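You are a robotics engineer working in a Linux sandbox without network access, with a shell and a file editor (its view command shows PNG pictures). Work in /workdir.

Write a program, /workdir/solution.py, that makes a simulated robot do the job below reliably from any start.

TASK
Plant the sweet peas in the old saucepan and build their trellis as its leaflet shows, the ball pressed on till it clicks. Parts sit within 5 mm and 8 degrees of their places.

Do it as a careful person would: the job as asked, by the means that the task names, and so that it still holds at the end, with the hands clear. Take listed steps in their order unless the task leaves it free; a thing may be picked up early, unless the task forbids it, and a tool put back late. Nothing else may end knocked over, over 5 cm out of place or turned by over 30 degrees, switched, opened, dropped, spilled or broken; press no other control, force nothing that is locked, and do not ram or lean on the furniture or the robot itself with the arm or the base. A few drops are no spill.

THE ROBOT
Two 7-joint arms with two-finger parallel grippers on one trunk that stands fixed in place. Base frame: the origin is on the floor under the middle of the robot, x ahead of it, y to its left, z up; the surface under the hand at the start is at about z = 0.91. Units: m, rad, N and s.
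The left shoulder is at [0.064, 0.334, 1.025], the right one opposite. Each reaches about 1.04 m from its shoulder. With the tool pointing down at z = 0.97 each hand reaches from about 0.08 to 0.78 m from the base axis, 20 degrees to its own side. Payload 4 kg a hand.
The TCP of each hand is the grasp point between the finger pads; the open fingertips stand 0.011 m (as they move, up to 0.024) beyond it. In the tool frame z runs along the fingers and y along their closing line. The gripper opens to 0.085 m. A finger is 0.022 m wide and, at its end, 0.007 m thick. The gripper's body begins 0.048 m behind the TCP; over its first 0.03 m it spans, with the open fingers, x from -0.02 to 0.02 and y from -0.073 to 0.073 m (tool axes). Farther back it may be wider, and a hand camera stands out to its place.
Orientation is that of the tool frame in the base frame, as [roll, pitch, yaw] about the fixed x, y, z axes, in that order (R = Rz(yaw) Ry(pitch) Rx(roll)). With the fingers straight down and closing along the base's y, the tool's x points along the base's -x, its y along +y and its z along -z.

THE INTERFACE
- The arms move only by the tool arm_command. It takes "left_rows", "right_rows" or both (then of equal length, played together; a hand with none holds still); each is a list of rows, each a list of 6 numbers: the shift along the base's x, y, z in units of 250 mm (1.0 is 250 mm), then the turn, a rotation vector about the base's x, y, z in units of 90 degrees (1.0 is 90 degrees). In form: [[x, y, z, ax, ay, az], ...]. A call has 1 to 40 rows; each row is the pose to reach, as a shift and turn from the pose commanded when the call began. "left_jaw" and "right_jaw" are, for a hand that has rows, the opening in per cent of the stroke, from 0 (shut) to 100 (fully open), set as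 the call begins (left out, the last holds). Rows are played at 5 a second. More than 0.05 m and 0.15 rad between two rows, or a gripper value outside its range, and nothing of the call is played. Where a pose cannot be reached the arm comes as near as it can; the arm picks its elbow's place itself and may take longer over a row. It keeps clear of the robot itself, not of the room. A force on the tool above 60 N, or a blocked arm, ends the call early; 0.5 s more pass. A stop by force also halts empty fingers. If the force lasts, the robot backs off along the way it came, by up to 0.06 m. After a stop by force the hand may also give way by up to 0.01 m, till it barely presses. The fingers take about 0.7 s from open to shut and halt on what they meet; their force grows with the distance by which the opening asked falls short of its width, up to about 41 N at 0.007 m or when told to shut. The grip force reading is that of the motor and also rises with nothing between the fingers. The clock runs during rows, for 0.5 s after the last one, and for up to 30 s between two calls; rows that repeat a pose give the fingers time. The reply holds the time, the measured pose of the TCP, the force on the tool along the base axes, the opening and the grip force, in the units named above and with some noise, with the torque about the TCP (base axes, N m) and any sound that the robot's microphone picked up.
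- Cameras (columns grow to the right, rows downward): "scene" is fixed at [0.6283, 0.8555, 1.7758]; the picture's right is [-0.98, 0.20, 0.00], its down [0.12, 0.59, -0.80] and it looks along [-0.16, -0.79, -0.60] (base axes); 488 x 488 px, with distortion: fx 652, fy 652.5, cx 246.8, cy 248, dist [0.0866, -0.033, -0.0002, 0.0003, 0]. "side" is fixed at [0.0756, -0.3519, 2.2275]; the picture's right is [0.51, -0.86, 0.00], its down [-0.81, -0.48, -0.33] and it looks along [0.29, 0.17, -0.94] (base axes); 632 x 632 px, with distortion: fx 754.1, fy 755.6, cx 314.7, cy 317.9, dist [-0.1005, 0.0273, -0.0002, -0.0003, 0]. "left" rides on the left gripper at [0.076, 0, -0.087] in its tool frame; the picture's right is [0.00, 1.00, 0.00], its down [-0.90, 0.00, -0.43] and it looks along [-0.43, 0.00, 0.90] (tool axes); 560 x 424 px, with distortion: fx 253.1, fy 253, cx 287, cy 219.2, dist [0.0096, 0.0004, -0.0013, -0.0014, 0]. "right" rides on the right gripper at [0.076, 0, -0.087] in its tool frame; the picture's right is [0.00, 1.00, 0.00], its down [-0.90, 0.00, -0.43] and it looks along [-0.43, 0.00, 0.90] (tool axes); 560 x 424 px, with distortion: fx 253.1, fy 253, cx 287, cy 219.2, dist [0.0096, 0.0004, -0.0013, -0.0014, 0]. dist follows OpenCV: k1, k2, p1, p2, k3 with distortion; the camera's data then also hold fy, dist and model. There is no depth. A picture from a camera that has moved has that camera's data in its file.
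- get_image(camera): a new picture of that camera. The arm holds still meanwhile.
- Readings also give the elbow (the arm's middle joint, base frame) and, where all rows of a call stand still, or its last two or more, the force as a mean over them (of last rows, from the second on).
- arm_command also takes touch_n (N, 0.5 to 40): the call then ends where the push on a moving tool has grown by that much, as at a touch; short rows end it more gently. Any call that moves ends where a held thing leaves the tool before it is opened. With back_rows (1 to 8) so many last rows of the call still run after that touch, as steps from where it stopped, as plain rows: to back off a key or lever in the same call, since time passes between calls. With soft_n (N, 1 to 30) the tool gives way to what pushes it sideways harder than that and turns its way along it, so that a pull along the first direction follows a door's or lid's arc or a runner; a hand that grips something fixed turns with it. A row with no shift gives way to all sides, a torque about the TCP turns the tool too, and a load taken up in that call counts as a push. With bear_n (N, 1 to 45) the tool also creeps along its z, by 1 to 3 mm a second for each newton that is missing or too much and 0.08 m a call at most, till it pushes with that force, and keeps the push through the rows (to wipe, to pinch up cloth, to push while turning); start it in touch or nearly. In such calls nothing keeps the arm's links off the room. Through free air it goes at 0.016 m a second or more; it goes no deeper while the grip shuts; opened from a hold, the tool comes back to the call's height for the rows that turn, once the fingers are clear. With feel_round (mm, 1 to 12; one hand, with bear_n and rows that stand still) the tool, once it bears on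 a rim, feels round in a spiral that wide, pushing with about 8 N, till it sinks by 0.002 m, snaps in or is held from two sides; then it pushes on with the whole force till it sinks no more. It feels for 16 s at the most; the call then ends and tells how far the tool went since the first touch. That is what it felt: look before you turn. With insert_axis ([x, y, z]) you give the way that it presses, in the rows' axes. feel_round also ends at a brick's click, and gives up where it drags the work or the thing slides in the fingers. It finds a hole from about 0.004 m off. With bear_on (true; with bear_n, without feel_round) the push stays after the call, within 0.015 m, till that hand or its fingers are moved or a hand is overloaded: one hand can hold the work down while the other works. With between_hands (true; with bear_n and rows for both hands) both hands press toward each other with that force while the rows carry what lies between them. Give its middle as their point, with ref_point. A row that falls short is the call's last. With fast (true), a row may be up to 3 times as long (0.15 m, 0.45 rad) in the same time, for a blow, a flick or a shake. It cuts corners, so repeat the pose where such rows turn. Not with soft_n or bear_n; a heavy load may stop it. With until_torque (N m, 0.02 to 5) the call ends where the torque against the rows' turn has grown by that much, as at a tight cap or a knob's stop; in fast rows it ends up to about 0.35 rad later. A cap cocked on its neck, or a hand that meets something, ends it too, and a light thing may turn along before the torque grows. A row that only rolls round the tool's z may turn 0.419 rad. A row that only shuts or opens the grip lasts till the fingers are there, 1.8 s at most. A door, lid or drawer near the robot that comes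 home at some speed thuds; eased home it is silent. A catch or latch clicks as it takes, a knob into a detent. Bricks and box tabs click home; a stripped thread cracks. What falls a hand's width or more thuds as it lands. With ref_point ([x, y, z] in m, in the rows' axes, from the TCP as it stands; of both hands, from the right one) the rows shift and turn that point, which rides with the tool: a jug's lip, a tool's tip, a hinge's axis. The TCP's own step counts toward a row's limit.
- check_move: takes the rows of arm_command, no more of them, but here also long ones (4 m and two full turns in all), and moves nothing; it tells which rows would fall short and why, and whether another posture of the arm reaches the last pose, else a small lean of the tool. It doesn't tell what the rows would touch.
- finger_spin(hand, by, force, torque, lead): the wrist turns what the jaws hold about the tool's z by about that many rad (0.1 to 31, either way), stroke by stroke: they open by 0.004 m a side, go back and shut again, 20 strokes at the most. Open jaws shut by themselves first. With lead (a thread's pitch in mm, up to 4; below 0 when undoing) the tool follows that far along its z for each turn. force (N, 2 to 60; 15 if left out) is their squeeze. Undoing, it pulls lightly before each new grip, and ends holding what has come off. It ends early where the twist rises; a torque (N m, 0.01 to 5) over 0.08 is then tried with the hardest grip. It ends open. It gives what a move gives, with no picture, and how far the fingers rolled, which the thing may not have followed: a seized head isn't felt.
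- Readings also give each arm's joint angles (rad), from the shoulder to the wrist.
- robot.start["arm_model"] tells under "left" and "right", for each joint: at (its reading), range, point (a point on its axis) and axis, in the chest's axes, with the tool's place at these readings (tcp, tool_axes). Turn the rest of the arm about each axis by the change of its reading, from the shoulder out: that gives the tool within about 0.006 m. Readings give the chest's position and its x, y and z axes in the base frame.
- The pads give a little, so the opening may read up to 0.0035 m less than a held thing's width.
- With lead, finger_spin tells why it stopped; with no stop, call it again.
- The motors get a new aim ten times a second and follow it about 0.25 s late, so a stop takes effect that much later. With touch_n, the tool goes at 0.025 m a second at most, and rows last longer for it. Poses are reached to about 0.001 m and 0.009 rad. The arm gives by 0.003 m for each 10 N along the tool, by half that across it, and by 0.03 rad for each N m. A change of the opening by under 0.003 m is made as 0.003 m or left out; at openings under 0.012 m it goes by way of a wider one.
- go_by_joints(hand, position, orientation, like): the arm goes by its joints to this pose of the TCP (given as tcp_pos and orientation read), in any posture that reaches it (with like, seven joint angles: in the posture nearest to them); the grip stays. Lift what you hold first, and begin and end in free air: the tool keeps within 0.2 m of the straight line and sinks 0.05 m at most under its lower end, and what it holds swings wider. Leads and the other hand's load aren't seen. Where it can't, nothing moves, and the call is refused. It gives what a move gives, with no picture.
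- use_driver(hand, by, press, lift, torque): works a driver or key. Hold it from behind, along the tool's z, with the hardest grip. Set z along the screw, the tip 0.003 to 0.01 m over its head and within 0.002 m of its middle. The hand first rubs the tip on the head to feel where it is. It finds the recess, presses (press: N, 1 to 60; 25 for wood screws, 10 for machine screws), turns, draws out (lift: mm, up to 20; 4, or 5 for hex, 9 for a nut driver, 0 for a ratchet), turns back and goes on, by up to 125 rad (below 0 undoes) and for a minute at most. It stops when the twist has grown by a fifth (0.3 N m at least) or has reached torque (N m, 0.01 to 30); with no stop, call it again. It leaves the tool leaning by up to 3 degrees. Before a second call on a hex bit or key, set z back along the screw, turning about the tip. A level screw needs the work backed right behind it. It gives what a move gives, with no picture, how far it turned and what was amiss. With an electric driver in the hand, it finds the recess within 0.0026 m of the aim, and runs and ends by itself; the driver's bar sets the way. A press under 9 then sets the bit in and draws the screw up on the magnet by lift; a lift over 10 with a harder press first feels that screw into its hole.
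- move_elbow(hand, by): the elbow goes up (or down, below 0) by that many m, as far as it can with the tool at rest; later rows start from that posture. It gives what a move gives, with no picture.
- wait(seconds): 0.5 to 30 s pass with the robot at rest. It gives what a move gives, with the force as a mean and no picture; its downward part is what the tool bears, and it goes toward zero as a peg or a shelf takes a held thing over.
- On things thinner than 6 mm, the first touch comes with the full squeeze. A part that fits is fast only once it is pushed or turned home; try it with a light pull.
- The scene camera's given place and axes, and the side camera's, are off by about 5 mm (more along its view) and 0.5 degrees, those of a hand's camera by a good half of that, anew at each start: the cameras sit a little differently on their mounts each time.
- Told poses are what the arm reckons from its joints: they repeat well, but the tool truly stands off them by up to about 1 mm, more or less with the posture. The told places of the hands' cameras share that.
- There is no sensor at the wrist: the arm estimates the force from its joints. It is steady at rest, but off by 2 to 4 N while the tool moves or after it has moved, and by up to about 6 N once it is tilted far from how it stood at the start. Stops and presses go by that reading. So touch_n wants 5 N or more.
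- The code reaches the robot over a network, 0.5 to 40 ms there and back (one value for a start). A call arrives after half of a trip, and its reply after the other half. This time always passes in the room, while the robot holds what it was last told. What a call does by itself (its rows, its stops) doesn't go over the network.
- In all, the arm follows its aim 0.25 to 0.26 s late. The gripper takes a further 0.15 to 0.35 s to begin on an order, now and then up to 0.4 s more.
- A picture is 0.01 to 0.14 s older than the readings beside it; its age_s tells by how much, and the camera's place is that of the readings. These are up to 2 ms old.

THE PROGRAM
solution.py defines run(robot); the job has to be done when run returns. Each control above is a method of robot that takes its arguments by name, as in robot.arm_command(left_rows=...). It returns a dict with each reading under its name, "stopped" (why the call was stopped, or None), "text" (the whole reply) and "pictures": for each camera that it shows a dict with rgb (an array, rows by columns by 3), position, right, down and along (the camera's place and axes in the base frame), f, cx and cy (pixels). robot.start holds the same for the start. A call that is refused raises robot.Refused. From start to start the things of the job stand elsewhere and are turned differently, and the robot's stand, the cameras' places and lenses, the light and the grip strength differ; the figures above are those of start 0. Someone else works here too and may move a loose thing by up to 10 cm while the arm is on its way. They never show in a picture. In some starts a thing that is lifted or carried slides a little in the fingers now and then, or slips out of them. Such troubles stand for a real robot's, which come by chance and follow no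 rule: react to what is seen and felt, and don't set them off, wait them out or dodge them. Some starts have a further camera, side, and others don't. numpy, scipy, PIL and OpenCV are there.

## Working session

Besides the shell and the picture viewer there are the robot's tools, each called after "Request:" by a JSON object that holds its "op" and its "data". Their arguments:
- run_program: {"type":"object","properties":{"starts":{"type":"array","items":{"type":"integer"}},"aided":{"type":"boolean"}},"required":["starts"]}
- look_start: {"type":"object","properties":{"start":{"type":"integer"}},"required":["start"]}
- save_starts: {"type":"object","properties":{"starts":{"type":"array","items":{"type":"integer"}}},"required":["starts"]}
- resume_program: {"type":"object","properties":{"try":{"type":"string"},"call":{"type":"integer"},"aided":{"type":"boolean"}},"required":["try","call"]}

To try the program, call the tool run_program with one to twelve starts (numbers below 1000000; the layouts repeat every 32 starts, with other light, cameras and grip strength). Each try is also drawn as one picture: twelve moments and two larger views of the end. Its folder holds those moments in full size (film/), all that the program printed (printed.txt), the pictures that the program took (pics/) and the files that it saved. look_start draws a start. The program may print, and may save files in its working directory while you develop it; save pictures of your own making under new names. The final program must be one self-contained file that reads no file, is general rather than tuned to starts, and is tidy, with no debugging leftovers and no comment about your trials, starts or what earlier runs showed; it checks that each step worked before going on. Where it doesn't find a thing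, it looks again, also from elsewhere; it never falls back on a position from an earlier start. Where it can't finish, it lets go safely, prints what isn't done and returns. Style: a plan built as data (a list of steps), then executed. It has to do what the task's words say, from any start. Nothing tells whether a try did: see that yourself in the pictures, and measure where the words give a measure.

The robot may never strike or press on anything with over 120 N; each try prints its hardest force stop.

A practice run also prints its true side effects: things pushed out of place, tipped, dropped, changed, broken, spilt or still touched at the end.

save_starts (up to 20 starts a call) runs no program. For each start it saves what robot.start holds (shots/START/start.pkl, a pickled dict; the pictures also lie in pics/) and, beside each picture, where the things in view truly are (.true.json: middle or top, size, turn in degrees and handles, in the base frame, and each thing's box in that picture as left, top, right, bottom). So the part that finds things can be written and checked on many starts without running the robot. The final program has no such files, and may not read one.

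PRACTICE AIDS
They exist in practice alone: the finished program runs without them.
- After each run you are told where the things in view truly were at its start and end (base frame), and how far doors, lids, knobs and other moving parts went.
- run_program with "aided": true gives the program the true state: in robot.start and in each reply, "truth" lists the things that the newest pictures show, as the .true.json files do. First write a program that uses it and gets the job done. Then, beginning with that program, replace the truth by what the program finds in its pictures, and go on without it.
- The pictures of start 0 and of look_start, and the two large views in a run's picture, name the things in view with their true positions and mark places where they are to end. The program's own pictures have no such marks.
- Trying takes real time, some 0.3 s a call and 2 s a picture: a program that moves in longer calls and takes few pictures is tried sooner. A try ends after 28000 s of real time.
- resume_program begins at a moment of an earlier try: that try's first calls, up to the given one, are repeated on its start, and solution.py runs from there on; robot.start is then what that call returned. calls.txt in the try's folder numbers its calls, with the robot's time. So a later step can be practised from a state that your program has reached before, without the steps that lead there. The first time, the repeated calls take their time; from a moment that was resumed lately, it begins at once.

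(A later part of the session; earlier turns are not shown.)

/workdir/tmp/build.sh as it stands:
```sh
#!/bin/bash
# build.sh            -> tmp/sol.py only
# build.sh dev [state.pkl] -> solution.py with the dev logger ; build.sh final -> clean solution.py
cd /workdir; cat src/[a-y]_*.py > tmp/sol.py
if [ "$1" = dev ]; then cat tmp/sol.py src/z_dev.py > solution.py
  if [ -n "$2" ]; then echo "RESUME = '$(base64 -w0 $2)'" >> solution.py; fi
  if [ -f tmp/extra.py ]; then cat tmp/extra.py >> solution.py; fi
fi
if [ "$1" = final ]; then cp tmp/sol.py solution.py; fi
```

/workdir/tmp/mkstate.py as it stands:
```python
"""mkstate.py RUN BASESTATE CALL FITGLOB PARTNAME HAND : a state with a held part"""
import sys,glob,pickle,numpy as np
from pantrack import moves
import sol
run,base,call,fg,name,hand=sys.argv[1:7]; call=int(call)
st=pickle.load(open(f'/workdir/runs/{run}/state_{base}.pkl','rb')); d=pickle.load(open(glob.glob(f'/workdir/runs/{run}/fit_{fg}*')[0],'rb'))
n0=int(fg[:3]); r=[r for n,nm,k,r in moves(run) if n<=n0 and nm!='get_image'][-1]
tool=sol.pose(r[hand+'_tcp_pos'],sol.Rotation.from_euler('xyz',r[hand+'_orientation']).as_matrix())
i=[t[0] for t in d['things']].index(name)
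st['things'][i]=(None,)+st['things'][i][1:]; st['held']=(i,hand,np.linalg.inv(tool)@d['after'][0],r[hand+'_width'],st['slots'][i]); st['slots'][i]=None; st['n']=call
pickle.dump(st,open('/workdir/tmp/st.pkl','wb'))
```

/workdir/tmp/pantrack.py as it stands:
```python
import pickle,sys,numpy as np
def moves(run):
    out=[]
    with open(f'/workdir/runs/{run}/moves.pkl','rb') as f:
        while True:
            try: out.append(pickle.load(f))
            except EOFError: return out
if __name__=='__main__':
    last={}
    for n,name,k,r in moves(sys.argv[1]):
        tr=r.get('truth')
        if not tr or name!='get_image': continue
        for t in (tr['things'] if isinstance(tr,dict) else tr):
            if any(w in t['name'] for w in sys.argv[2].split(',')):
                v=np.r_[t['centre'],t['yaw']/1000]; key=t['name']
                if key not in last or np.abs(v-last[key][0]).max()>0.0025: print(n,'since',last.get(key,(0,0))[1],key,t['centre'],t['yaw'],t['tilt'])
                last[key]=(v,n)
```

```bash
cd /workdir; grep -n -i "label\|slid\|Step" runs/028_start38/log.txt | head -20; python tmp/mkstate.py 024_start35 335 358 357_glance dome left && bash tmp/build.sh dev tmp/st.pkl; cat src/z_dev.py | head -130
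```

```text
1:choose label right aside False leeway 0 w 0.016 tilt 44 az -5 above 0 at [ 0.578  -0.4247  0.9151]
12:  fit 154_best_of_1: LABEL [-2.4 0.4 -1.3|-0.4 1.5 -0.0] 80/134,96/131
13:  fit 154_best_of_2: LABEL [-2.3 0.3 4.5|-0.4 1.5 -0.0] 80/134,96/131
14:  fit 154_best_of_3: LABEL [-2.5 0.4 1.8|-0.3 1.7 -0.0] 78/139,85/139
15:  fit 154_best_of_4: LABEL [-3.0 0.4 -1.9|-0.3 1.7 -0.0] 75/142,87/160
16:  fit 154_best_of_5: LABEL [-2.9 0.2 0.2|-0.4 1.7 -0.0] 71/143,88/164
17:  fit 154_best_of_6: LABEL [0.0 0.2 0.8|-0.5 -1.3 0.0] 89/134,96/131
18:  fit 154_best_of_7: LABEL [-2.6 0.5 1.1|-0.2 4.6 -0.0] 74/140,86/140
19:  fit 154_best_of_8: LABEL [0.0 0.3 -0.6|-0.5 -1.2 0.0] 81/140,86/140
21:  fit 154_measure_9: LABEL [-0.0 0.6 0.1|0.1 -0.0 0.0] 82/136,96/131; SMALL_MARKS [0.0 -0.1 -0.3|-0.0 0.0 0.0] 35/37,54/59
22:  grip #154 moved 2.8 mytilt 2 label: err[-1.0 -0.0 -0.1] true z[1.044, 1.14] tilt 2 yaw -93.0 (mine -87.8)
23:  fit 157_best_of_10: LABEL [-0.0 -0.2 0.2|0.2 0.4 0.0] 92/97,85/97
24:  fit 157_best_of_11: LABEL [-0.0 -0.2 -0.2|0.2 0.4 0.0] 89/99,83/95
25:  fit 157_best_of_12: LABEL [-0.1 -0.1 -0.1|0.2 0.4 0.0] 87/102,80/92
26:  fit 157_best_of_13: LABEL [-0.1 -0.0 -1.1|0.2 0.4 0.0] 81/93,84/102
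27:  fit 157_best_of_14: LABEL [-0.1 -0.0 1.2|0.2 0.4 0.0] 80/90,83/102
28:  fit 157_best_of_15: LABEL [-0.2 -0.2 -0.1|0.2 0.4 0.0] 88/101,83/94
29:  fit 157_best_of_16: LABEL [-2.7 -0.1 -0.2|0.3 3.4 0.0] 86/103,80/91
30:  fit 157_best_of_17: LABEL [-0.0 -0.2 0.2|0.2 0.4 0.0] 92/97,85/97
32:  fit 157_measure_18: LABEL [0.1 0.1 0.3|0.1 -0.0 0.0] 92/97,86/98; SMALL_MARKS [0.0 -0.0 -0.0|-0.0 -0.0 0.0] 35/41,14/14


# ================================================================ DEV ONLY
import pickle, base64, traceback, time
np.set_printoptions(precision=4, suppress=True, linewidth=170)
DEV = {"n": 0, "truth": {}, "G": None, "k": 0}
RESUME = None
_print = print
def print(*a, **k):
    with open("log.txt", "a") as f: _print(*a, **k, file=f)
    if not str(a[0]).startswith((" ", "==", "choose", "wall", "depth", "check", "CRASH")): _print(*a, **k)
def mm(v): return "[" + " ".join(f"{1000*a:.1f}" for a in v[:3]) + ("|" + " ".join(f"{np.degrees(a):.1f}" for a in v[3:]) if len(v) > 3 else "") + "]"
class Spy:
    def __init__(s, r): s.r = r; s.start = r.start; s.Refused = r.Refused; s.last = r.start
    def __getattr__(s, name):
        def f(**k):
            try: out = getattr(s.r, name)(**k)
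            except s.r.Refused as e:
                print("  REFUSED", DEV["n"], name, e, {a: np.round(b, 3).tolist() for a, b in k.items() if a in ("position", "orientation", "like")}, DEV["G"].mover.posture(k.get("hand", "left"))); raise
            DEV["n"] += 1
            with open("moves.pkl", "ab") as fh: pickle.dump((DEV["n"], name, k, {a: b for a, b in out.items() if a not in ("pictures", "text", "arm_model")}), fh)
            if name == "get_image":
                if out.get("truth"):
                    tr = out["truth"]; DEV["truth"] = tr["things"] if isinstance(tr, dict) else tr
                return out
            h = k.get("hand") or ("left" if "left_rows" in k else "right")
            extra = " ".join(f"{a.split('_')[-1 if a.endswith('jaw') else 0]}={b:.0f}" for a, b in k.items() if a.endswith("jaw") or a in ("touch_n", "bear_n", "feel_round", "soft_n"))
            note = ""
            if name == "go_by_joints":
                e = np.abs(np.array(out[h + "_joint angles"]) - k["like"]).max(); note = f"qerr {e:.2f}" if e > 0.06 else ""
            low = out["text"].lower()
            snd = [l for l in out["text"].splitlines() if any(w in l.lower() for w in ("sound", "click", "thud", "felt", "heard"))]
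            if extra or out["stopped"] or note or snd or np.abs(out[h + "_wrist_force"]).max() > 8:
                print(f"  #{DEV['n']} t{out['t']:.0f} {h[0]} {name[:3]} {extra} p{np.array(out[h+'_tcp_pos'])} F{np.round(out[h+'_wrist_force'],1)} w{out[h+'_width']:.4f} g{out[h+'_grip_force']:.0f}", (out["stopped"] or "").split(";")[0].replace("the force on the tool changed by as much as was asked", "TOUCH"), note, *snd)
            return out
        return f
def draw(view, items, sc=3):
    im = (255 * (np.clip(view.image, 0, 255) / 255) ** 0.6).astype(np.uint8)[:, :, ::-1].copy(); im[view.free < 0.5] //= 2
    im = cv2.resize(im, None, fx=sc, fy=sc, interpolation=cv2.INTER_CUBIC); allp = []
    for shape, frame in items:
        pts, nr, col = outline(shape, frame, view, view.frame)
        if not len(pts): continue
        uv = view.project(place(frame, pts))[0]; f, c = edges(view, uv, nr, col, 2.5 * shape.rough // 0.5 * 0.5); allp.append(uv)
        for p, ff, cc in zip(uv, f, c):
            cv2.circle(im, tuple(np.round(((p + 0.5) * sc - 0.5) * 16).astype(int)), 10, (0, 255, 0) if cc > 0.5 and abs(ff) < 1.2 * shape.rough else (0, 0, 255), -1, cv2.LINE_AA, 4)
    if allp:
        a = np.vstack(allp); lo = np.maximum((a.min(0) - 30) * sc, 0).astype(int); hi = ((a.max(0) + 30) * sc).astype(int); im = im[lo[1]:hi[1], lo[0]:hi[0]]
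    if view.frame[2, 1] > 0: im = cv2.rotate(im, cv2.ROTATE_180)
    return im
SHAPES = {k: v for k, v in list(globals().items()) if isinstance(v, Shape)}
def shape_name(s): return next((k for k, v in SHAPES.items() if v is s), "?")
_fit = fit
def fit(guesses, views, *a, **k):
    before = [(shape_name(g.shape), g.frame, g.doubt, g.pivot) for g in guesses]
    out = _fit(guesses, views, *a, **k)
    who = traceback.extract_stack()[-2].name
    if who == "measure" and not a:
        if guesses: print("  mates", "; ".join(mm(difference(f, g.frame)) for (n, f, _, _), g in zip(before, guesses)))
        return out
    if (who == "find_at" or not who.startswith("find") or (who == "find_turn" and 0)) and not (who == "confirm" and len(views) > 3):
        tag = f"{DEV['n']:03d}_{who}_{DEV['k']}"; DEV["k"] += 1
        if len(views) < 5: print(f"  fit {tag}:", "; ".join(f"{n} {mm(difference(f, g.frame))} " + ",".join(f"{m:.0f}/{c}" for m, c in zip(g.match, g.count)) for (n, f, _, _), g in zip(before, guesses)))
        pickle.dump({"before": before, "after": [g.frame for g in guesses], "views": [(v.number, v.hand, v.frame, np.packbits(v.free > 0.5)) for v in views],
                     "things": [(t.name, shape_name(t.shape), t.frame) for t in DEV["G"].room.things]}, open(f"fit_{tag}.pkl", "wb"))
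    return out
_view = Mover.view
def view(s, hand):
    v = _view(s, hand); DEV["pic"] = DEV.get("pic", 0) + 1; v.number = DEV["pic"]; return v
Mover.view = view
KEY = {"saucepan": "saucepan", "rack": "rack", "cane": "beaded", "label": "label", "blue": "blue", "white": "white", "dome": "dome", "ball": "ball", "seedling": "seedling"}
def versus(t):
    c = [x for x in DEV["truth"] if KEY[t.name.split()[0]] in x["name"]]
    if not c or t.frame is None: return f"{t.name}: -"
    pts = place(t.frame, t.shape.cloud); mid = (pts.min(0) + pts.max(0)) / 2
    x = min(c, key=lambda x: np.linalg.norm(np.array(x["centre"]) - mid))
    return f"{t.name}: err{mm(np.r_[mid[:2] - x['centre'][:2], pts[:, 2].min() - x['foot_top_z'][0]])} true z{x['foot_top_z']} tilt {x['tilt']} yaw {x['yaw']} (mine {heading(t.frame[:3, 0]) - 90:.1f})"
def state(G):
    return {"things": [(t.frame, t.placed, shape_name(t.looks)) for t in G.room.things], "slots": [next((k for k, x in enumerate(RACK_SLOTS) if x is t.slot), None) for t in G.room.things], "held": G.held and (G.room.things.index(G.held.part), G.held.hand, G.held.in_tool, G.held.width, next((k for k, x in enumerate(RACK_SLOTS) if x is G.held.slot), None)), "mounts": G.mover.mounts, "room": (G.room.floor, G.room.wall, G.room.back), "n": DEV["n"]}
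def wrap(cls, name, after):
    old = getattr(cls, name)
    def new(s, *a, **k):
        out = old(s, *a, **k); after(s, a, out); return out
    setattr(cls, name, new)
def saved(G, label):
    pickle.dump(state(G), open(f"state_{DEV['n']}.pkl", "wb")); print(f"== {label} done at call {DEV['n']} t {G.mover.readings['t']:.0f} cpu {time.process_time():.0f}")
def after_survey(s, a, out):
    print("wall", s.room.wall, "back", s.room.back, "mounts", {h: mm(difference(np.eye(4), m)) for h, m in s.mover.mounts.items()})
    if DEV["truth"]:
        for t in s.room.things: print("  ", versus(t))
    saved(DEV["G"], "survey")
wrap(Eyes, "survey", after_survey)
def after_choose(s, a, out):
    tz = out[3].tool[:3, :3]; print(f"choose {out[0].name} {out[2]} aside {out[1]} leeway {s.room.leeway} w {out[3].width} tilt {angle(tz[:, 2], -Z):.0f} az {heading(tz[:, 2]):.0f} above {int(tz[2, 0] > 0)} at {out[0].frame[:3, 3]}")
wrap(Gardener, "choose", after_choose)
def after_put(s, a, out):
    if DEV["truth"]: print("  ", out, versus(a[1]))
    saved(s, a[1].name)
def after_measure(s, a, out):
    h = s.held; t = Thing(h.part.name, h.part.shape, 0, [], frame=s.mover.tool(h.hand) @ out[0])
    if DEV["truth"]: print(f"  grip #{DEV['n']} moved {1000 * np.linalg.norm(place(out[0], t.shape.sparse) - place(h.in_tool, t.shape.sparse), axis=1).max():.1f} mytilt {angle(t.frame[:3, 2], Z):.0f}", versus(t))
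wrap(Gardener, "measure", after_measure)
wrap(Gardener, "check", after_put)
def dump(tag):
    G = DEV["G"]; st = state(G); st["readings"] = {k: v for k, v in G.mover.readings.items() if k not in ("pictures", "truth")}
    st["start"] = {k: v for k, v in G.mover.robot.start.items() if k not in ("pictures", "truth")}; st["loads"] = G.mover.loads; st["path"] = DEV.get("path"); st["leeway"] = G.room.leeway; st["extra"] = {k: v for k, v in vars(G).items() if isinstance(v, (float, np.ndarray))}
    pickle.dump(st, open(f"dump_{tag}.pkl", "wb"))
def after_path(s, a, out):
    DEV["path"] = a
    if out is None: print("  no path", a[0], DEV["n"]); dump(f"path{DEV['n']}")
wrap(Mover, "path", after_path)
_init = Gardener.__init__
def init(s, robot):
    _init(s, robot); DEV["G"] = s
    if RESUME:
        st = pickle.loads(base64.b64decode(RESUME)); DEV["n"] = st["n"]; s.mover.mounts = st["mounts"]; s.room.floor, s.room.wall, s.room.back = st["room"]
        for t, (f, p, l) in zip(s.room.things, st["things"]): t.frame, t.placed, t.looks = f, p, SHAPES[l]
        for t, k in zip(s.room.things, st["slots"]): t.slot = None if k is None else RACK_SLOTS[k]
        if st["held"]: s.held = Held(s.room.things[st["held"][0]], *st["held"][1:4], None if st["held"][4] is None else RACK_SLOTS[st["held"][4]], False); s.mover.take_load(s.held.hand, load_spheres(s.held.part.shape, s.held.in_tool))
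        s.steps = s.steps[sum(t.placed for t in s.room.things):]; s.eyes.survey = lambda: None
        if "left_tcp_pos" not in robot.start or "arm_model" not in robot.start: print("resume keys", list(robot.start))
Gardener.__init__ = init
_run = run
def run(robot):
    try: _run(Spy(robot))
    except Exception as e: print("CRASH", repr(e), [f"{f.name}:{f.lineno}" for f in traceback.extract_tb(e.__traceback__)]); dump("crash")
```

Request:
{"op": "resume_program", "data": {"try": "024_start35", "call": 358, "aided": true}}

```text
start 35: the program ran to its end; ended at 597 s after 68 calls; force stops 0; side effects: none; picture: runs/029_start35/film.png
truly, at the start (base frame, m): old red saucepan middle [0.502, -0.125, 0.962], turned -90.0 degrees; white trellis hoop middle [0.422, -0.47, 0.918], turned -4.0 degrees; sweet pea seedling middle [0.351, -0.118, 0.951], turned -86.0 degrees; blue trellis hoop middle [0.61, -0.015, 0.918], turned -85.0 degrees; sweet pea seedling middle [0.327, -0.217, 0.951], turned -157.0 degrees; beaded cane middle [0.592, -0.47, 1.06], turned -69.0 degrees; sweet pea label middle [0.61, -0.516, 0.962], turned -69.0 degrees; sweet pea seedling middle [0.36, -0.3, 0.951], turned -1.0 degrees; beaded cane middle [0.575, -0.423, 1.06], turned -69.0 degrees; beaded cane middle [0.557, -0.376, 1.06], turned -69.0 degrees; green trellis dome middle [0.447, 0.062, 0.948], turned -81.0 degrees; yellow ball finial middle [0.471, -0.323, 0.925], turned -20.0 degrees; cane rack middle [0.583, -0.446, 0.93], turned -69.0 degrees
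truly, at the end (base frame, m): old red saucepan middle [0.537, -0.13, 0.962], turned -104.0 degrees; white trellis hoop middle [0.52, -0.196, 1.156], turned 136.0 degrees; sweet pea seedling middle [0.548, -0.166, 0.991], turned -119.0 degrees; blue trellis hoop middle [0.525, -0.193, 1.083], turned -103.0 degrees; sweet pea seedling middle [0.534, -0.231, 0.991], turned 171.0 degrees; beaded cane middle [0.477, -0.24, 1.07], turned -57.0 degrees; sweet pea label middle [0.451, -0.214, 0.998], turned -104.0 degrees; sweet pea seedling middle [0.481, -0.184, 0.991], turned -6.0 degrees; beaded cane middle [0.504, -0.133, 1.07], turned -54.0 degrees; beaded cane middle [0.583, -0.21, 1.07], turned -61.0 degrees; green trellis dome middle [0.536, -0.198, 1.237], turned -104.0 degrees; yellow ball finial middle [0.521, -0.195, 1.283], turned -135.0 degrees
Step 'set the dome on the canes': the saucepan needed another look.
All steps are done.
```

```bash
cd /workdir; bash tmp/build.sh dev; ls tmp/extra.py 2>/dev/null; tail -c 300 solution.py
```

```text
t.start or "arm_model" not in robot.start: print("resume keys", list(robot.start))
Gardener.__init__ = init
_run = run
def run(robot):
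    try: _run(Spy(robot))
    except Exception as e: print("CRASH", repr(e), [f"{f.name}:{f.lineno}" for f in traceback.extract_tb(e.__traceback__)]); dump("crash")
```

Request:
{"op": "run_program", "data": {"starts": [34,40,41,43,64,65,67,68,69,70,71,74], "aided": true}}

```text
start 34: the program ran to its end; ended at 1203 s after 873 calls; force stops 0; side effects: none; picture: runs/030_start34/film.png
truly, at the start (base frame, m): old red saucepan middle [0.468, -0.031, 0.962], turned -92.0 degrees; white trellis hoop middle [0.357, -0.374, 0.918], turned -70.0 degrees; sweet pea seedling middle [0.618, -0.161, 0.951], turned -65.0 degrees; blue trellis hoop middle [0.564, 0.101, 0.918], turned -106.0 degrees; sweet pea seedling middle [0.297, -0.08, 0.951], turned -115.0 degrees; beaded cane middle [0.537, -0.377, 1.06], turned -90.0 degrees; sweet pea label middle [0.537, -0.427, 0.962], turned -90.0 degrees; sweet pea seedling middle [0.3, -0.202, 0.951], turned -102.0 degrees; beaded cane middle [0.538, -0.327, 1.06], turned -90.0 degrees; beaded cane middle [0.538, -0.277, 1.06], turned -90.0 degrees; green trellis dome middle [0.356, 0.114, 0.948], turned -91.0 degrees; yellow ball finial middle [0.409, -0.24, 0.925], turned 96.0 degrees; cane rack middle [0.537, -0.352, 0.93], turned -90.0 degrees
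truly, at the end (base frame, m): old red saucepan middle [0.463, -0.041, 0.962], turned -114.0 degrees; white trellis hoop middle [0.434, -0.097, 1.157], turned 6.0 degrees; sweet pea seedling middle [0.468, -0.08, 0.992], turned -88.0 degrees; blue trellis hoop middle [0.439, -0.098, 1.083], turned -114.0 degrees; sweet pea seedling middle [0.441, -0.141, 0.991], turned -163.0 degrees; beaded cane middle [0.383, -0.137, 1.07], turned -102.0 degrees; sweet pea label middle [0.362, -0.107, 0.998], turned -114.0 degrees; sweet pea seedling middle [0.397, -0.082, 0.992], turned -110.0 degrees; beaded cane middle [0.428, -0.036, 1.07], turned -56.0 degrees; beaded cane middle [0.493, -0.126, 1.07], turned -87.0 degrees; green trellis dome middle [0.438, -0.082, 1.022], turned -29.0 degrees; yellow ball finial middle [0.343, -0.325, 0.924], turned -8.0 degrees; cane rack middle [0.537, -0.352, 0.93], turned -90.0 degrees
Step 'press on the ball': the saucepan is not found again.
Step 'press on the ball': the ball does not go into its place.
Step 'press on the ball': the saucepan is not found again.
Step 'press on the ball': the ball does not go into its place.
Step 'press on the ball': the saucepan is not found again.
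Step 'press on the ball': the ball does not go into its place.
Step 'press on the ball': the saucepan is not found again.
Step 'press on the ball': the ball does not go into its place.
Giving up: step 'press on the ball' keeps failing.
Not done: press on the ball.

start 40: the program ran to its end; ended at 586 s after 402 calls; force stops 0; side effects: none; picture: runs/030_start40/film.png
truly, at the start (base frame, m): old red saucepan middle [0.502, -0.025, 0.962], turned -90.0 degrees; white trellis hoop middle [0.407, -0.336, 0.918], turned 80.0 degrees; sweet pea seedling middle [0.357, -0.02, 0.951], turned -90.0 degrees; blue trellis hoop middle [0.568, 0.167, 0.918], turned -67.0 degrees; sweet pea seedling middle [0.345, -0.165, 0.951], turned -44.0 degrees; beaded cane middle [0.596, -0.355, 1.06], turned -86.0 degrees; sweet pea label middle [0.599, -0.405, 0.962], turned -86.0 degrees; sweet pea seedling middle [0.639, -0.152, 0.951], turned 47.0 degrees; beaded cane middle [0.592, -0.305, 1.06], turned -86.0 degrees; beaded cane middle [0.589, -0.255, 1.06], turned -86.0 degrees; green trellis dome middle [0.4, 0.087, 0.948], turned -89.0 degrees; yellow ball finial middle [0.354, -0.097, 0.925], turned -170.0 degrees; cane rack middle [0.594, -0.33, 0.93], turned -86.0 degrees; trellis leaflet middle [0.816, -0.06, 1.043], turned -90.0 degrees; small pink saucer middle [0.652, 0.33, 0.919], turned -90.0 degrees
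truly, at the end (base frame, m): old red saucepan middle [0.502, -0.025, 0.962], turned -90.0 degrees; white trellis hoop middle [0.501, -0.092, 1.156], turned 150.0 degrees; sweet pea seedling middle [0.522, -0.125, 0.991], turned -106.0 degrees; blue trellis hoop middle [0.504, -0.091, 1.083], turned -89.0 degrees; sweet pea seedling middle [0.463, -0.092, 0.991], turned -30.0 degrees; beaded cane middle [0.47, -0.146, 1.07], turned -59.0 degrees; sweet pea label middle [0.438, -0.127, 0.997], turned -93.0 degrees; sweet pea seedling middle [0.522, -0.056, 0.991], turned 63.0 degrees; beaded cane middle [0.47, -0.035, 1.07], turned -45.0 degrees; beaded cane middle [0.566, -0.09, 1.07], turned -61.0 degrees; green trellis dome middle [0.518, -0.091, 1.237], turned -90.0 degrees; yellow ball finial middle [0.502, -0.091, 1.283], turned -165.0 degrees; trellis leaflet middle [0.816, -0.06, 1.043], turned -90.0 degrees
All steps are done.

start 41: the program ran to its end; ended at 542 s after 389 calls; force stops 0; side effects: none; picture: runs/030_start41/film.png
truly, at the start (base frame, m): old red saucepan middle [0.552, -0.028, 0.962], turned -93.0 degrees; white trellis hoop middle [0.4, -0.377, 0.918], turned 38.0 degrees; sweet pea seedling middle [0.342, -0.021, 0.951], turned -107.0 degrees; blue trellis hoop middle [0.603, 0.167, 0.918], turned -90.0 degrees; sweet pea seedling middle [0.373, -0.2, 0.951], turned 26.0 degrees; beaded cane middle [0.582, -0.371, 1.06], turned -82.0 degrees; sweet pea label middle [0.589, -0.42, 0.962], turned -82.0 degrees; sweet pea seedling middle [0.359, -0.115, 0.951], turned 103.0 degrees; beaded cane middle [0.575, -0.321, 1.06], turned -82.0 degrees; beaded cane middle [0.568, -0.272, 1.06], turned -82.0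 degrees; green trellis dome middle [0.401, 0.137, 0.948], turned -86.0 degrees; yellow ball finial middle [0.441, -0.235, 0.925], turned 34.0 degrees; cane rack middle [0.578, -0.346, 0.93], turned -82.0 degrees
truly, at the end (base frame, m): old red saucepan middle [0.552, -0.028, 0.962], turned -93.0 degrees; white trellis hoop middle [0.547, -0.095, 1.156], turned 147.0 degrees; sweet pea seedling middle [0.51, -0.092, 0.991], turned -127.0 degrees; blue trellis hoop middle [0.551, -0.092, 1.083], turned -93.0 degrees; sweet pea seedling middle [0.565, -0.129, 0.991], turned 28.0 degrees; beaded cane middle [0.514, -0.147, 1.07], turned -48.0 degrees; sweet pea label middle [0.484, -0.125, 0.998], turned -93.0 degrees; sweet pea seedling middle [0.571, -0.06, 0.991], turned 101.0 degrees; beaded cane middle [0.52, -0.036, 1.07], turned -48.0 degrees; beaded cane middle [0.613, -0.096, 1.07], turned -49.0 degrees; green trellis dome middle [0.564, -0.094, 1.237], turned -93.0 degrees; yellow ball finial middle [0.548, -0.093, 1.283], turned -137.0 degrees
All steps are done.

start 43: the program ran to its end; ended at 597 s after 420 calls; force stops 0; side effects: none; picture: runs/030_start43/film.png
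truly, at the start (base frame, m): old red saucepan middle [0.402, -0.125, 0.962], turned -90.0 degrees; white trellis hoop middle [0.337, -0.485, 0.918], turned -12.0 degrees; sweet pea seedling middle [0.251, -0.115, 0.951], turned -86.0 degrees; blue trellis hoop middle [0.48, 0.048, 0.918], turned -76.0 degrees; sweet pea seedling middle [0.555, -0.248, 0.951], turned 23.0 degrees; beaded cane middle [0.546, -0.431, 1.06], turned -90.0 degrees; sweet pea label middle [0.546, -0.481, 0.962], turned -90.0 degrees; sweet pea seedling middle [0.322, -0.332, 0.951], turned 78.0 degrees; beaded cane middle [0.547, -0.381, 1.06], turned -90.0 degrees; beaded cane middle [0.547, -0.331, 1.06], turned -90.0 degrees; green trellis dome middle [0.296, -0.01, 0.948], turned -92.0 degrees; yellow ball finial middle [0.571, -0.539, 0.925], turned -5.0 degrees; cane rack middle [0.546, -0.406, 0.93], turned -90.0 degrees; trellis leaflet middle [0.716, -0.16, 1.043], turned -90.0 degrees; small pink saucer middle [0.552, 0.23, 0.919], turned -90.0 degrees; bare succulent middle [0.672, 0.17, 0.945], turned -90.0 degrees
truly, at the end (base frame, m): old red saucepan middle [0.402, -0.125, 0.962], turned -90.0 degrees; white trellis hoop middle [0.401, -0.192, 1.156], turned 150.0 degrees; sweet pea seedling middle [0.363, -0.191, 0.991], turned -89.0 degrees; blue trellis hoop middle [0.406, -0.192, 1.083], turned -90.0 degrees; sweet pea seedling middle [0.422, -0.225, 0.991], turned 17.0 degrees; beaded cane middle [0.37, -0.245, 1.07], turned -60.0 degrees; sweet pea label middle [0.338, -0.226, 0.998], turned -90.0 degrees; sweet pea seedling middle [0.421, -0.154, 0.991], turned 106.0 degrees; beaded cane middle [0.37, -0.135, 1.07], turned -29.0 degrees; beaded cane middle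 [0.466, -0.19, 1.07], turned -61.0 degrees; green trellis dome middle [0.393, -0.204, 1.237], turned 150.0 degrees; yellow ball finial middle [0.401, -0.19, 1.283], turned -86.0 degrees
Step 'slide on the blue hoop': the blue hoop has slid in the fingers.
Step 'slide on the white hoop': the white hoop has slid in the fingers.
All steps are done.

start 64: the program ran to its end; ended at 93 s after 48 calls; force stops 0; side effects: none; picture: runs/030_start64/film.png
truly, at the start (base frame, m): old red saucepan middle [0.496, -0.034, 0.962], turned -85.0 degrees; white trellis hoop middle [0.315, -0.343, 0.918], turned 177.0 degrees; sweet pea seedling middle [0.304, -0.021, 0.951], turned -93.0 degrees; blue trellis hoop middle [0.561, 0.131, 0.918], turned -73.0 degrees; sweet pea seedling middle [0.334, -0.111, 0.951], turned -55.0 degrees; beaded cane middle [0.477, -0.391, 1.06], turned -77.0 degrees; sweet pea label middle [0.487, -0.44, 0.962], turned -78.0 degrees; sweet pea seedling middle [0.33, -0.203, 0.951], turned -175.0 degrees; beaded cane middle [0.466, -0.342, 1.06], turned -77.0 degrees; beaded cane middle [0.455, -0.293, 1.06], turned -77.0 degrees; green trellis dome middle [0.34, 0.119, 0.948], turned -83.0 degrees; yellow ball finial middle [0.265, -0.224, 0.925], turned -154.0 degrees; cane rack middle [0.471, -0.366, 0.93], turned -78.0 degrees; small pink saucer middle [0.602, 0.33, 0.919], turned -90.0 degrees
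truly, at the end (base frame, m): old red saucepan middle [0.496, -0.034, 0.962], turned -85.0 degrees; white trellis hoop middle [0.315, -0.343, 0.918], turned 177.0 degrees; sweet pea seedling middle [0.304, -0.021, 0.951], turned -93.0 degrees; blue trellis hoop middle [0.561, 0.131, 0.918], turned -73.0 degrees; sweet pea seedling middle [0.334, -0.111, 0.951], turned -55.0 degrees; beaded cane middle [0.477, -0.391, 1.06], turned -77.0 degrees; sweet pea label middle [0.487, -0.44, 0.962], turned -78.0 degrees; sweet pea seedling middle [0.33, -0.203, 0.951], turned -175.0 degrees; beaded cane middle [0.466, -0.342, 1.06], turned -77.0 degrees; beaded cane middle [0.455, -0.293, 1.06], turned -77.0 degrees; green trellis dome middle [0.34, 0.119, 0.948], turned -83.0 degrees; yellow ball finial middle [0.265, -0.224, 0.925], turned -154.0 degrees; small pink saucer middle [0.602, 0.33, 0.919], turned -90.0 degrees; cane rack middle [0.471, -0.366, 0.93], turned -78.0 degrees; bare succulent middle [0.722, 0.27, 0.945], turned -90.0 degrees; pink teacup middle [0.726, 0.363, 0.936], turned -130.0 degrees
Giving up: the right arm was stopped in row 2 (right hand): the arm was blocked (forearm on something outside); the commanded pose is now the measured one.
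Not done: plant seedling 1; plant seedling 2; plant seedling 3; stand the label in its slot; stand cane 1 in its ferrule; stand cane 2 in its ferrule; stand cane 3 in its ferrule; slide on the blue hoop; slide on the white hoop; set the dome on the canes; press on the ball.

start 65: the program ran to its end; ended at 636 s after 444 calls; force stops 0; side effects: none; picture: runs/030_start65/film.png
truly, at the start (base frame, m): old red saucepan middle [0.509, -0.08, 0.962], turned -91.0 degrees; white trellis hoop middle [0.411, -0.407, 0.918], turned 79.0 degrees; sweet pea seedling middle [0.357, -0.07, 0.951], turned -90.0 degrees; blue trellis hoop middle [0.629, 0.061, 0.918], turned -92.0 degrees; sweet pea seedling middle [0.338, -0.134, 0.951], turned -82.0 degrees; beaded cane middle [0.569, -0.445, 1.06], turned -87.0 degrees; sweet pea label middle [0.572, -0.494, 0.962], turned -87.0 degrees; sweet pea seedling middle [0.362, -0.271, 0.951], turned -3.0 degrees; beaded cane middle [0.566, -0.395, 1.06], turned -87.0 degrees; beaded cane middle [0.564, -0.345, 1.06], turned -87.0 degrees; green trellis dome middle [0.472, 0.115, 0.948], turned -86.0 degrees; yellow ball finial middle [0.455, -0.285, 0.925], turned 39.0 degrees
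truly, at the end (base frame, m): old red saucepan middle [0.509, -0.08, 0.962], turned -91.0 degrees; white trellis hoop middle [0.508, -0.148, 1.156], turned 149.0 degrees; sweet pea seedling middle [0.529, -0.109, 0.991], turned -108.0 degrees; blue trellis hoop middle [0.507, -0.148, 1.083], turned 150.0 degrees; sweet pea seedling middle [0.528, -0.178, 0.991], turned -111.0 degrees; beaded cane middle [0.476, -0.201, 1.07], turned -61.0 degrees; sweet pea label middle [0.444, -0.181, 0.997], turned -90.0 degrees; sweet pea seedling middle [0.47, -0.146, 0.991], turned 13.0 degrees; beaded cane middle [0.478, -0.09, 1.07], turned -45.0 degrees; beaded cane middle [0.573, -0.146, 1.07], turned -61.0 degrees; green trellis dome middle [0.525, -0.145, 1.237], turned -91.0 degrees; yellow ball finial middle [0.509, -0.145, 1.283], turned -165.0 degrees
The white hoop has slipped out of the fingers.
Step 'slide on the white hoop': the white hoop has slid in the fingers.
Step 'slide on the white hoop': the white hoop has slid in the fingers.
Step 'set the dome on the canes': the dome has slid in the fingers.
Step 'set the dome on the canes': the dome cannot be put there as it is held.
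All steps are done.

start 67: the program ran to its end; ended at 562 s after 389 calls; force stops 0; side effects: none; picture: runs/030_start67/film.png
truly, at the start (base frame, m): old red saucepan middle [0.502, -0.125, 0.962], turned -90.0 degrees; white trellis hoop middle [0.422, -0.47, 0.918], turned -4.0 degrees; sweet pea seedling middle [0.351, -0.118, 0.951], turned -86.0 degrees; blue trellis hoop middle [0.61, -0.015, 0.918], turned -85.0 degrees; sweet pea seedling middle [0.327, -0.217, 0.951], turned -157.0 degrees; beaded cane middle [0.592, -0.469, 1.06], turned -69.0 degrees; sweet pea label middle [0.61, -0.516, 0.962], turned -69.0 degrees; sweet pea seedling middle [0.36, -0.3, 0.951], turned -1.0 degrees; beaded cane middle [0.575, -0.423, 1.06], turned -69.0 degrees; beaded cane middle [0.557, -0.376, 1.06], turned -69.0 degrees; green trellis dome middle [0.447, 0.062, 0.948], turned -81.0 degrees; yellow ball finial middle [0.471, -0.323, 0.925], turned -20.0 degrees; cane rack middle [0.583, -0.446, 0.93], turned -69.0 degrees; small pink saucer middle [0.652, 0.23, 0.919], turned -90.0 degrees; trellis leaflet middle [0.816, -0.16, 1.043], turned -90.0 degrees; bare succulent middle [0.772, 0.17, 0.945], turned -90.0 degrees
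truly, at the end (base frame, m): old red saucepan middle [0.502, -0.125, 0.962], turned -90.0 degrees; white trellis hoop middle [0.501, -0.192, 1.156], turned 150.0 degrees; sweet pea seedling middle [0.522, -0.156, 0.991], turned -97.0 degrees; blue trellis hoop middle [0.505, -0.19, 1.083], turned -90.0 degrees; sweet pea seedling middle [0.521, -0.225, 0.991], turned -167.0 degrees; beaded cane middle [0.47, -0.245, 1.07], turned -45.0 degrees; sweet pea label middle [0.438, -0.226, 0.997], turned -88.0 degrees; sweet pea seedling middle [0.462, -0.192, 0.991], turned 13.0 degrees; beaded cane middle [0.47, -0.134, 1.07], turned -30.0 degrees; beaded cane middle [0.566, -0.19, 1.07], turned -45.0 degrees; green trellis dome middle [0.517, -0.189, 1.237], turned -90.0 degrees; yellow ball finial middle [0.501, -0.189, 1.283], turned -137.0 degrees
All steps are done.

start 68: the program ran to its end; ended at 547 s after 382 calls; force stops 0; side effects: none; picture: runs/030_start68/film.png
truly, at the start (base frame, m): old red saucepan middle [0.502, -0.025, 0.962], turned -90.0 degrees; white trellis hoop middle [0.411, -0.374, 0.918], turned 11.0 degrees; sweet pea seedling middle [0.357, -0.02, 0.951], turned -90.0 degrees; blue trellis hoop middle [0.597, 0.168, 0.918], turned -96.0 degrees; sweet pea seedling middle [0.372, -0.155, 0.951], turned 88.0 degrees; beaded cane middle [0.586, -0.364, 1.06], turned -113.0 degrees; sweet pea label middle [0.567, -0.41, 0.962], turned -113.0 degrees; sweet pea seedling middle [0.419, -0.232, 0.951], turned 21.0 degrees; beaded cane middle [0.606, -0.318, 1.06], turned -113.0 degrees; beaded cane middle [0.625, -0.272, 1.06], turned -113.0 degrees; green trellis dome middle [0.382, 0.136, 0.948], turned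 -90.0 degrees; yellow ball finial middle [0.359, -0.095, 0.925], turned -4.0 degrees; cane rack middle [0.596, -0.341, 0.93], turned -113.0 degrees
truly, at the end (base frame, m): old red saucepan middle [0.502, -0.025, 0.962], turned -90.0 degrees; white trellis hoop middle [0.501, -0.092, 1.156], turned 150.0 degrees; sweet pea seedling middle [0.521, -0.124, 0.991], turned -112.0 degrees; blue trellis hoop middle [0.505, -0.09, 1.083], turned -90.0 degrees; sweet pea seedling middle [0.523, -0.054, 0.991], turned 95.0 degrees; beaded cane middle [0.47, -0.146, 1.07], turned -91.0 degrees; sweet pea label middle [0.438, -0.127, 0.998], turned -90.0 degrees; sweet pea seedling middle [0.461, -0.092, 0.991], turned 33.0 degrees; beaded cane middle [0.47, -0.035, 1.07], turned -60.0 degrees; beaded cane middle [0.566, -0.09, 1.07], turned -91.0 degrees; green trellis dome middle [0.518, -0.09, 1.237], turned -90.0 degrees; yellow ball finial middle [0.502, -0.089, 1.283], turned -147.0 degrees
All steps are done.

start 69: the program ran to its end; ended at 592 s after 411 calls; force stops 0; side effects: none; picture: runs/030_start69/film.png
truly, at the start (base frame, m): old red saucepan middle [0.452, -0.025, 0.962], turned -90.0 degrees; white trellis hoop middle [0.313, -0.413, 0.918], turned 140.0 degrees; sweet pea seedling middle [0.317, -0.019, 0.951], turned -56.0 degrees; blue trellis hoop middle [0.545, 0.13, 0.918], turned -92.0 degrees; sweet pea seedling middle [0.433, -0.223, 0.951], turned -115.0 degrees; beaded cane middle [0.544, -0.367, 1.06], turned -97.0 degrees; sweet pea label middle [0.538, -0.417, 0.962], turned -97.0 degrees; sweet pea seedling middle [0.279, -0.164, 0.951], turned 176.0 degrees; beaded cane middle [0.55, -0.318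, 1.06], turned -97.0 degrees; beaded cane middle [0.556, -0.268, 1.06], turned -97.0 degrees; green trellis dome middle [0.338, 0.099, 0.948], turned -89.0 degrees; yellow ball finial middle [0.453, -0.29, 0.925], turned -161.0 degrees; cane rack middle [0.547, -0.342, 0.93], turned -97.0 degrees; trellis leaflet middle [0.766, -0.06, 1.043], turned -90.0 degrees; small pink saucer middle [0.602, 0.33, 0.919], turned -90.0 degrees
truly, at the end (base frame, m): old red saucepan middle [0.451, -0.025, 0.962], turned -90.0 degrees; white trellis hoop middle [0.454, -0.09, 1.156], turned -90.0 degrees; sweet pea seedling middle [0.471, -0.125, 0.991], turned -79.0 degrees; blue trellis hoop middle [0.455, -0.09, 1.083], turned -89.0 degrees; sweet pea seedling middle [0.473, -0.057, 0.991], turned -96.0 degrees; beaded cane middle [0.42, -0.145, 1.07], turned -75.0 degrees; sweet pea label middle [0.387, -0.126, 0.998], turned -90.0 degrees; sweet pea seedling middle [0.411, -0.088, 0.991], turned -180.0 degrees; beaded cane middle [0.419, -0.034, 1.07], turned -59.0 degrees; beaded cane middle [0.516, -0.09, 1.07], turned -75.0 degrees; green trellis dome middle [0.468, -0.089, 1.237], turned -90.0 degrees; yellow ball finial middle [0.452, -0.089, 1.283], turned -112.0 degrees
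All steps are done.

start 70: the program ran to its end; ended at 565 s after 409 calls; force stops 0; side effects: none; picture: runs/030_start70/film.png
truly, at the start (base frame, m): old red saucepan middle [0.521, -0.037, 0.962], turned -88.0 degrees; white trellis hoop middle [0.435, -0.335, 0.918], turned -87.0 degrees; sweet pea seedling middle [0.357, -0.02, 0.951], turned -90.0 degrees; blue trellis hoop middle [0.604, 0.101, 0.918], turned -105.0 degrees; sweet pea seedling middle [0.677, -0.155, 0.951], turned -80.0 degrees; beaded cane middle [0.581, -0.374, 1.06], turned -94.0 degrees; sweet pea label middle [0.578, -0.424, 0.962], turned -94.0 degrees; sweet pea seedling middle [0.382, -0.104, 0.951], turned 51.0 degrees; beaded cane middle [0.585, -0.324, 1.06], turned -94.0 degrees; beaded cane middle [0.588, -0.274, 1.06], turned -94.0 degrees; green trellis dome middle [0.428, 0.161, 0.948], turned -74.0 degrees; yellow ball finial middle [0.358, -0.451, 0.925], turned 19.0 degrees; cane rack middle [0.583, -0.349, 0.93], turned -94.0 degrees; trellis leaflet middle [0.816, -0.06, 1.043], turned -90.0 degrees; small pink saucer middle [0.652, 0.33, 0.919], turned -90.0 degrees
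truly, at the end (base frame, m): old red saucepan middle [0.521, -0.037, 0.962], turned -88.0 degrees; white trellis hoop middle [0.523, -0.104, 1.156], turned 152.0 degrees; sweet pea seedling middle [0.485, -0.105, 0.991], turned -107.0 degrees; blue trellis hoop middle [0.527, -0.101, 1.083], turned -87.0 degrees; sweet pea seedling middle [0.545, -0.135, 0.991], turned -74.0 degrees; beaded cane middle [0.494, -0.159, 1.07], turned -57.0 degrees; sweet pea label middle [0.462, -0.14, 0.998], turned -88.0 degrees; sweet pea seedling middle [0.542, -0.066, 0.991], turned 47.0 degrees; beaded cane middle [0.49, -0.048, 1.07], turned -57.0 degrees; beaded cane middle [0.588, -0.1, 1.07], turned -73.0 degrees; green trellis dome middle [0.54, -0.101, 1.237], turned -87.0 degrees; yellow ball finial middle [0.524, -0.102, 1.283], turned 167.0 degrees
All steps are done.

start 71: the program ran to its end; ended at 603 s after 428 calls; force stops 0; side effects: none; picture: runs/030_start71/film.png
truly, at the start (base frame, m): old red saucepan middle [0.452, -0.075, 0.962], turned -90.0 degrees; white trellis hoop middle [0.37, -0.473, 0.918], turned -152.0 degrees; sweet pea seedling middle [0.262, -0.102, 0.951], turned 3.0 degrees; blue trellis hoop middle [0.533, 0.095, 0.918], turned -93.0 degrees; sweet pea seedling middle [0.318, -0.198, 0.951], turned 66.0 degrees; beaded cane middle [0.543, -0.433, 1.06], turned -102.0 degrees; sweet pea label middle [0.532, -0.481, 0.962], turned -102.0 degrees; sweet pea seedling middle [0.445, -0.326, 0.951], turned -46.0 degrees; beaded cane middle [0.553, -0.384, 1.06], turned -102.0 degrees; beaded cane middle [0.564, -0.335, 1.06], turned -102.0 degrees; green trellis dome middle [0.365, 0.106, 0.948], turned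 -103.0 degrees; yellow ball finial middle [0.581, -0.119, 0.925], turned 66.0 degrees; cane rack middle [0.548, -0.408, 0.93], turned -102.0 degrees
truly, at the end (base frame, m): old red saucepan middle [0.452, -0.075, 0.962], turned -90.0 degrees; white trellis hoop middle [0.454, -0.14, 1.156], turned -90.0 degrees; sweet pea seedling middle [0.412, -0.141, 0.991], turned -16.0 degrees; blue trellis hoop middle [0.456, -0.141, 1.083], turned -90.0 degrees; sweet pea seedling middle [0.472, -0.104, 0.991], turned 77.0 degrees; beaded cane middle [0.42, -0.196, 1.07], turned -61.0 degrees; sweet pea label middle [0.388, -0.176, 0.998], turned -91.0 degrees; sweet pea seedling middle [0.472, -0.174, 0.991], turned -15.0 degrees; beaded cane middle [0.42, -0.085, 1.07], turned -45.0 degrees; beaded cane middle [0.516, -0.14, 1.07], turned -75.0 degrees; green trellis dome middle [0.468, -0.14, 1.237], turned -91.0 degrees; yellow ball finial middle [0.452, -0.14, 1.283], turned -98.0 degrees
All steps are done.

start 74: the program ran to its end; ended at 547 s after 397 calls; force stops 0; side effects: none; picture: runs/030_start74/film.png
truly, at the start (base frame, m): old red saucepan middle [0.502, -0.125, 0.962], turned -90.0 degrees; white trellis hoop middle [0.414, -0.44, 0.918], turned -90.0 degrees; sweet pea seedling middle [0.652, -0.218, 0.951], turned 3.0 degrees; blue trellis hoop middle [0.612, 0.031, 0.918], turned -85.0 degrees; sweet pea seedling middle [0.346, -0.241, 0.951], turned -6.0 degrees; beaded cane middle [0.588, -0.471, 1.06], turned -102.0 degrees; sweet pea label middle [0.577, -0.52, 0.962], turned -102.0 degrees; sweet pea seedling middle [0.355, -0.327, 0.951], turned 26.0 degrees; beaded cane middle [0.598, -0.422,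 1.06], turned -102.0 degrees; beaded cane middle [0.609, -0.374, 1.06], turned -102.0 degrees; green trellis dome middle [0.393, 0.021, 0.948], turned -90.0 degrees; yellow ball finial middle [0.491, -0.556, 0.925], turned 23.0 degrees; cane rack middle [0.593, -0.447, 0.93], turned -102.0 degrees
truly, at the end (base frame, m): old red saucepan middle [0.502, -0.125, 0.962], turned -90.0 degrees; white trellis hoop middle [0.504, -0.19, 1.156], turned -89.0 degrees; sweet pea seedling middle [0.523, -0.157, 0.991], turned 21.0 degrees; blue trellis hoop middle [0.506, -0.189, 1.083], turned -89.0 degrees; sweet pea seedling middle [0.523, -0.224, 0.991], turned -11.0 degrees; beaded cane middle [0.47, -0.246, 1.07], turned -59.0 degrees; sweet pea label middle [0.438, -0.227, 0.997], turned -91.0 degrees; sweet pea seedling middle [0.462, -0.191, 0.991], turned 44.0 degrees; beaded cane middle [0.469, -0.135, 1.07], turned -59.0 degrees; beaded cane middle [0.566, -0.19, 1.07], turned -75.0 degrees; green trellis dome middle [0.518, -0.19, 1.237], turned -88.0 degrees; yellow ball finial middle [0.502, -0.19, 1.283], turned 144.0 degrees; trellis leaflet middle [0.813, -0.161, 1.043], turned -90.0 degrees
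All steps are done.
```

```bash
cd /workdir; cat runs/030_start64/log.txt | cut -c1-260 | tail -20; tail -8 runs/030_start64/calls.txt | cut -c1-300; echo; grep -n "^==\|^Step\|^The\|^choose" runs/030_start34/log.txt | cut -c1-160 | head -40; python tmp/pantrack.py 030_start34 saucepan | head -20
```

```text
  #4 t4 r arm  p[ 0.3427 -0.3047  1.242 ] F[ 1.8 -0.5  2.3] w0.0852 g0 stopped in row 5 (right hand): the arm was blocked (upper arm on something outside) 
  #5 t8 l go_  p[0.4046 0.0114 1.2632] F[1.8 0.  1.4] w0.0852 g0  qerr 0.11
  #10 t21 l go_  p[ 0.4456 -0.0254  1.1919] F[0.8 0.2 2.7] w0.0852 g0  qerr 0.07
  #23 t48 r go_  p[ 0.522  -0.1054  1.1376] F[ 1.2 -0.4  2.1] w0.0852 g0  qerr 0.07
  #27 t56 r go_  p[ 0.4631 -0.1512  1.1073] F[0.8 1.  0.9] w0.0852 g0  qerr 0.11
  #28 t60 r go_  p[ 0.4722 -0.158   1.1027] F[ 1.4 -2.4  1.4] w0.0852 g0  qerr 0.14
  #37 t85 r go_  p[ 0.2619 -0.218   1.0341] F[ 2.  -3.2  0.2] w0.0852 g0  qerr 0.16
  #38 t86 r go_  p[ 0.2378 -0.2339  1.0292] F[ 2.9 -1.2  2. ] w0.0852 g0  qerr 0.15
  REFUSED 38 go_by_joints it found no way there; nothing moved {'position': [0.188, -0.264, 1.044], 'orientation': [3.041, -0.726, -0.349], 'like': [2.593, -0.299, 0.528, 2.351, 0.484, 1.724, -2.616]} [ 2.381 -0.25   0.693  2.325  0.66   1.534 -2.494]
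  REFUSED 38 go_by_joints it found no way there; nothing moved {'position': [0.21, -0.247, 1.036], 'orientation': [3.095, -0.698, -0.452], 'like': [2.56, -0.293, 0.663, 2.338, 0.577, 1.65, -2.578]} [ 2.381 -0.25   0.693  2.325  0.66   1.534 -2.494]
  REFUSED 39 go_by_joints it found no way there; nothing moved {'position': [0.188, -0.264, 1.044], 'orientation': [3.041, -0.726, -0.349], 'like': [2.593, -0.299, 0.528, 2.351, 0.484, 1.724, -2.616]} [ 2.117 -0.225  0.339  2.33   0.562  1.564 -2.431]
  REFUSED 40 go_by_joints it found no way there; nothing moved {'position': [0.14, -0.208, 1.072], 'orientation': [3.142, -0.524, -0.262], 'like': [2.668, -0.37, 0.448, 2.166, 0.45, 1.755, -2.56]} [ 1.314 -0.251 -0.415  2.321  0.468  1.525 -2.222]
  REFUSED 40 go_by_joints it found no way there; nothing moved {'position': [0.165, -0.234, 1.056], 'orientation': [3.093, -0.625, -0.31], 'like': [2.63, -0.335, 0.488, 2.258, 0.467, 1.739, -2.588]} [ 1.314 -0.251 -0.415  2.321  0.468  1.525 -2.222]
  REFUSED 41 go_by_joints it found no way there; nothing moved {'position': [0.14, -0.208, 1.072], 'orientation': [3.142, -0.524, -0.262], 'like': [2.668, -0.37, 0.448, 2.166, 0.45, 1.755, -2.56]} [ 1.335 -0.276 -0.408  2.234  0.415  1.525 -2.124]
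  #42 t93 r arm  p[ 0.1582 -0.2133  1.0565] F[ 2.3 -3.6  0.5] w0.0852 g0 stopped in row 2 (right hand): the arm was blocked (forearm on something outside) 
Giving up: the right arm was stopped in row 2 (right hand): the arm was blocked (forearm on something outside); the commanded pose is now the measured one.
Not done: plant seedling 1; plant seedling 2; plant seedling 3; stand the label in its slot; stand cane 1 in its ferrule; stand cane 2 in its ferrule; stand cane 3 in its ferrule; slide on the blue hoop; slide on the white hoop; set the dome on the canes; pres
35 75.8 s get_image
36 82.8 s go_by_joints
37 84.9 s go_by_joints
38 85.8 s go_by_joints
39 87.6 s arm_command
40 90.2 s arm_command
41 91.3 s arm_command
42 93.1 s arm_command

23:== survey done at call 41 t 82 cpu 26
24:choose seedling 3 right aside False leeway 0 w 0.038 tilt 0 az 0 above 0 at [ 0.6203 -0.1623  0.91  ]
58:== seedling 3 done at call 71 t 127 cpu 30
59:choose seedling 1 right aside False leeway 0 w 0.038 tilt 0 az 0 above 0 at [ 0.2973 -0.0804  0.91  ]
94:== seedling 1 done at call 101 t 165 cpu 34
95:choose seedling 2 right aside False leeway 0 w 0.038 tilt 0 az 0 above 0 at [ 0.3007 -0.2027  0.91  ]
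132:== seedling 2 done at call 132 t 202 cpu 38
133:choose label right aside False leeway 0 w 0.016 tilt 44 az -5 above 0 at [ 0.5377 -0.4282  0.9153]
185:== label done at call 169 t 257 cpu 42
186:choose cane 1 right aside False leeway 0 w 0.008 tilt 60 az 0 above 0 at [ 0.538  -0.2771  0.9155]
227:== cane 1 done at call 197 t 288 cpu 46
228:choose cane 3 right aside False leeway 0 w 0.008 tilt 60 az 0 above 0 at [ 0.5381 -0.3274  0.9155]
269:== cane 3 done at call 226 t 322 cpu 50
270:choose cane 2 right aside False leeway 0 w 0.008 tilt 60 az 0 above 0 at [ 0.5373 -0.3772  0.9156]
321:== cane 2 done at call 256 t 356 cpu 54
322:choose blue hoop left aside False leeway 0.002 w 0.0244 tilt 40 az -90 above 0 at [0.5621 0.103  0.91  ]
396:== blue hoop done at call 290 t 418 cpu 65
397:choose white hoop right aside False leeway 0 w 0.0186 tilt 50 az -90 above 1 at [ 0.3554 -0.3769  0.9098]
470:== white hoop done at call 323 t 484 cpu 76
471:choose dome right aside False leeway 0 w 0.007 tilt 45 az 180 above 1 at [0.3405 0.115  0.91  ]
522:== dome done at call 356 t 531 cpu 83
523:choose ball right aside False leeway 0 w 0.03 tilt 75 az 0 above 0 at [ 0.4072 -0.2222  0.925 ]
543:Step 'press on the ball': the saucepan is not found again.
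725:Step 'press on the ball': the ball does not go into its place.
733:== ball done at call 484 t 697 cpu 100
734:choose ball right aside False leeway 0 w 0.03 tilt 75 az 0 above 0 at [ 0.3529 -0.3046  0.925 ]
756:Step 'press on the ball': the saucepan is not found again.
927:Step 'press on the ball': the ball does not go into its place.
935:== ball done at call 611 t 861 cpu 115
936:choose ball right aside False leeway 0 w 0.03 tilt 75 az 0 above 0 at [ 0.3575 -0.3084  0.925 ]
955:Step 'press on the ball': the saucepan is not found again.
1148:Step 'press on the ball': the ball does not go into its place.
1156:== ball done at call 741 t 1026 cpu 131
1157:choose ball right aside False leeway 0 w 0.03 tilt 75 az 0 above 0 at [ 0.3589 -0.3005  0.925 ]
1176:Step 'press on the ball': the saucepan is not found again.
1347:Step 'press on the ball': the ball does not go into its place.
1359:== ball done at call 872 t 1203 cpu 147
1 since 0 old red saucepan [0.468, -0.031, 0.962] -92.0 0
369 since 365 old red saucepan [0.463, -0.041, 0.962] -114.0 0
```

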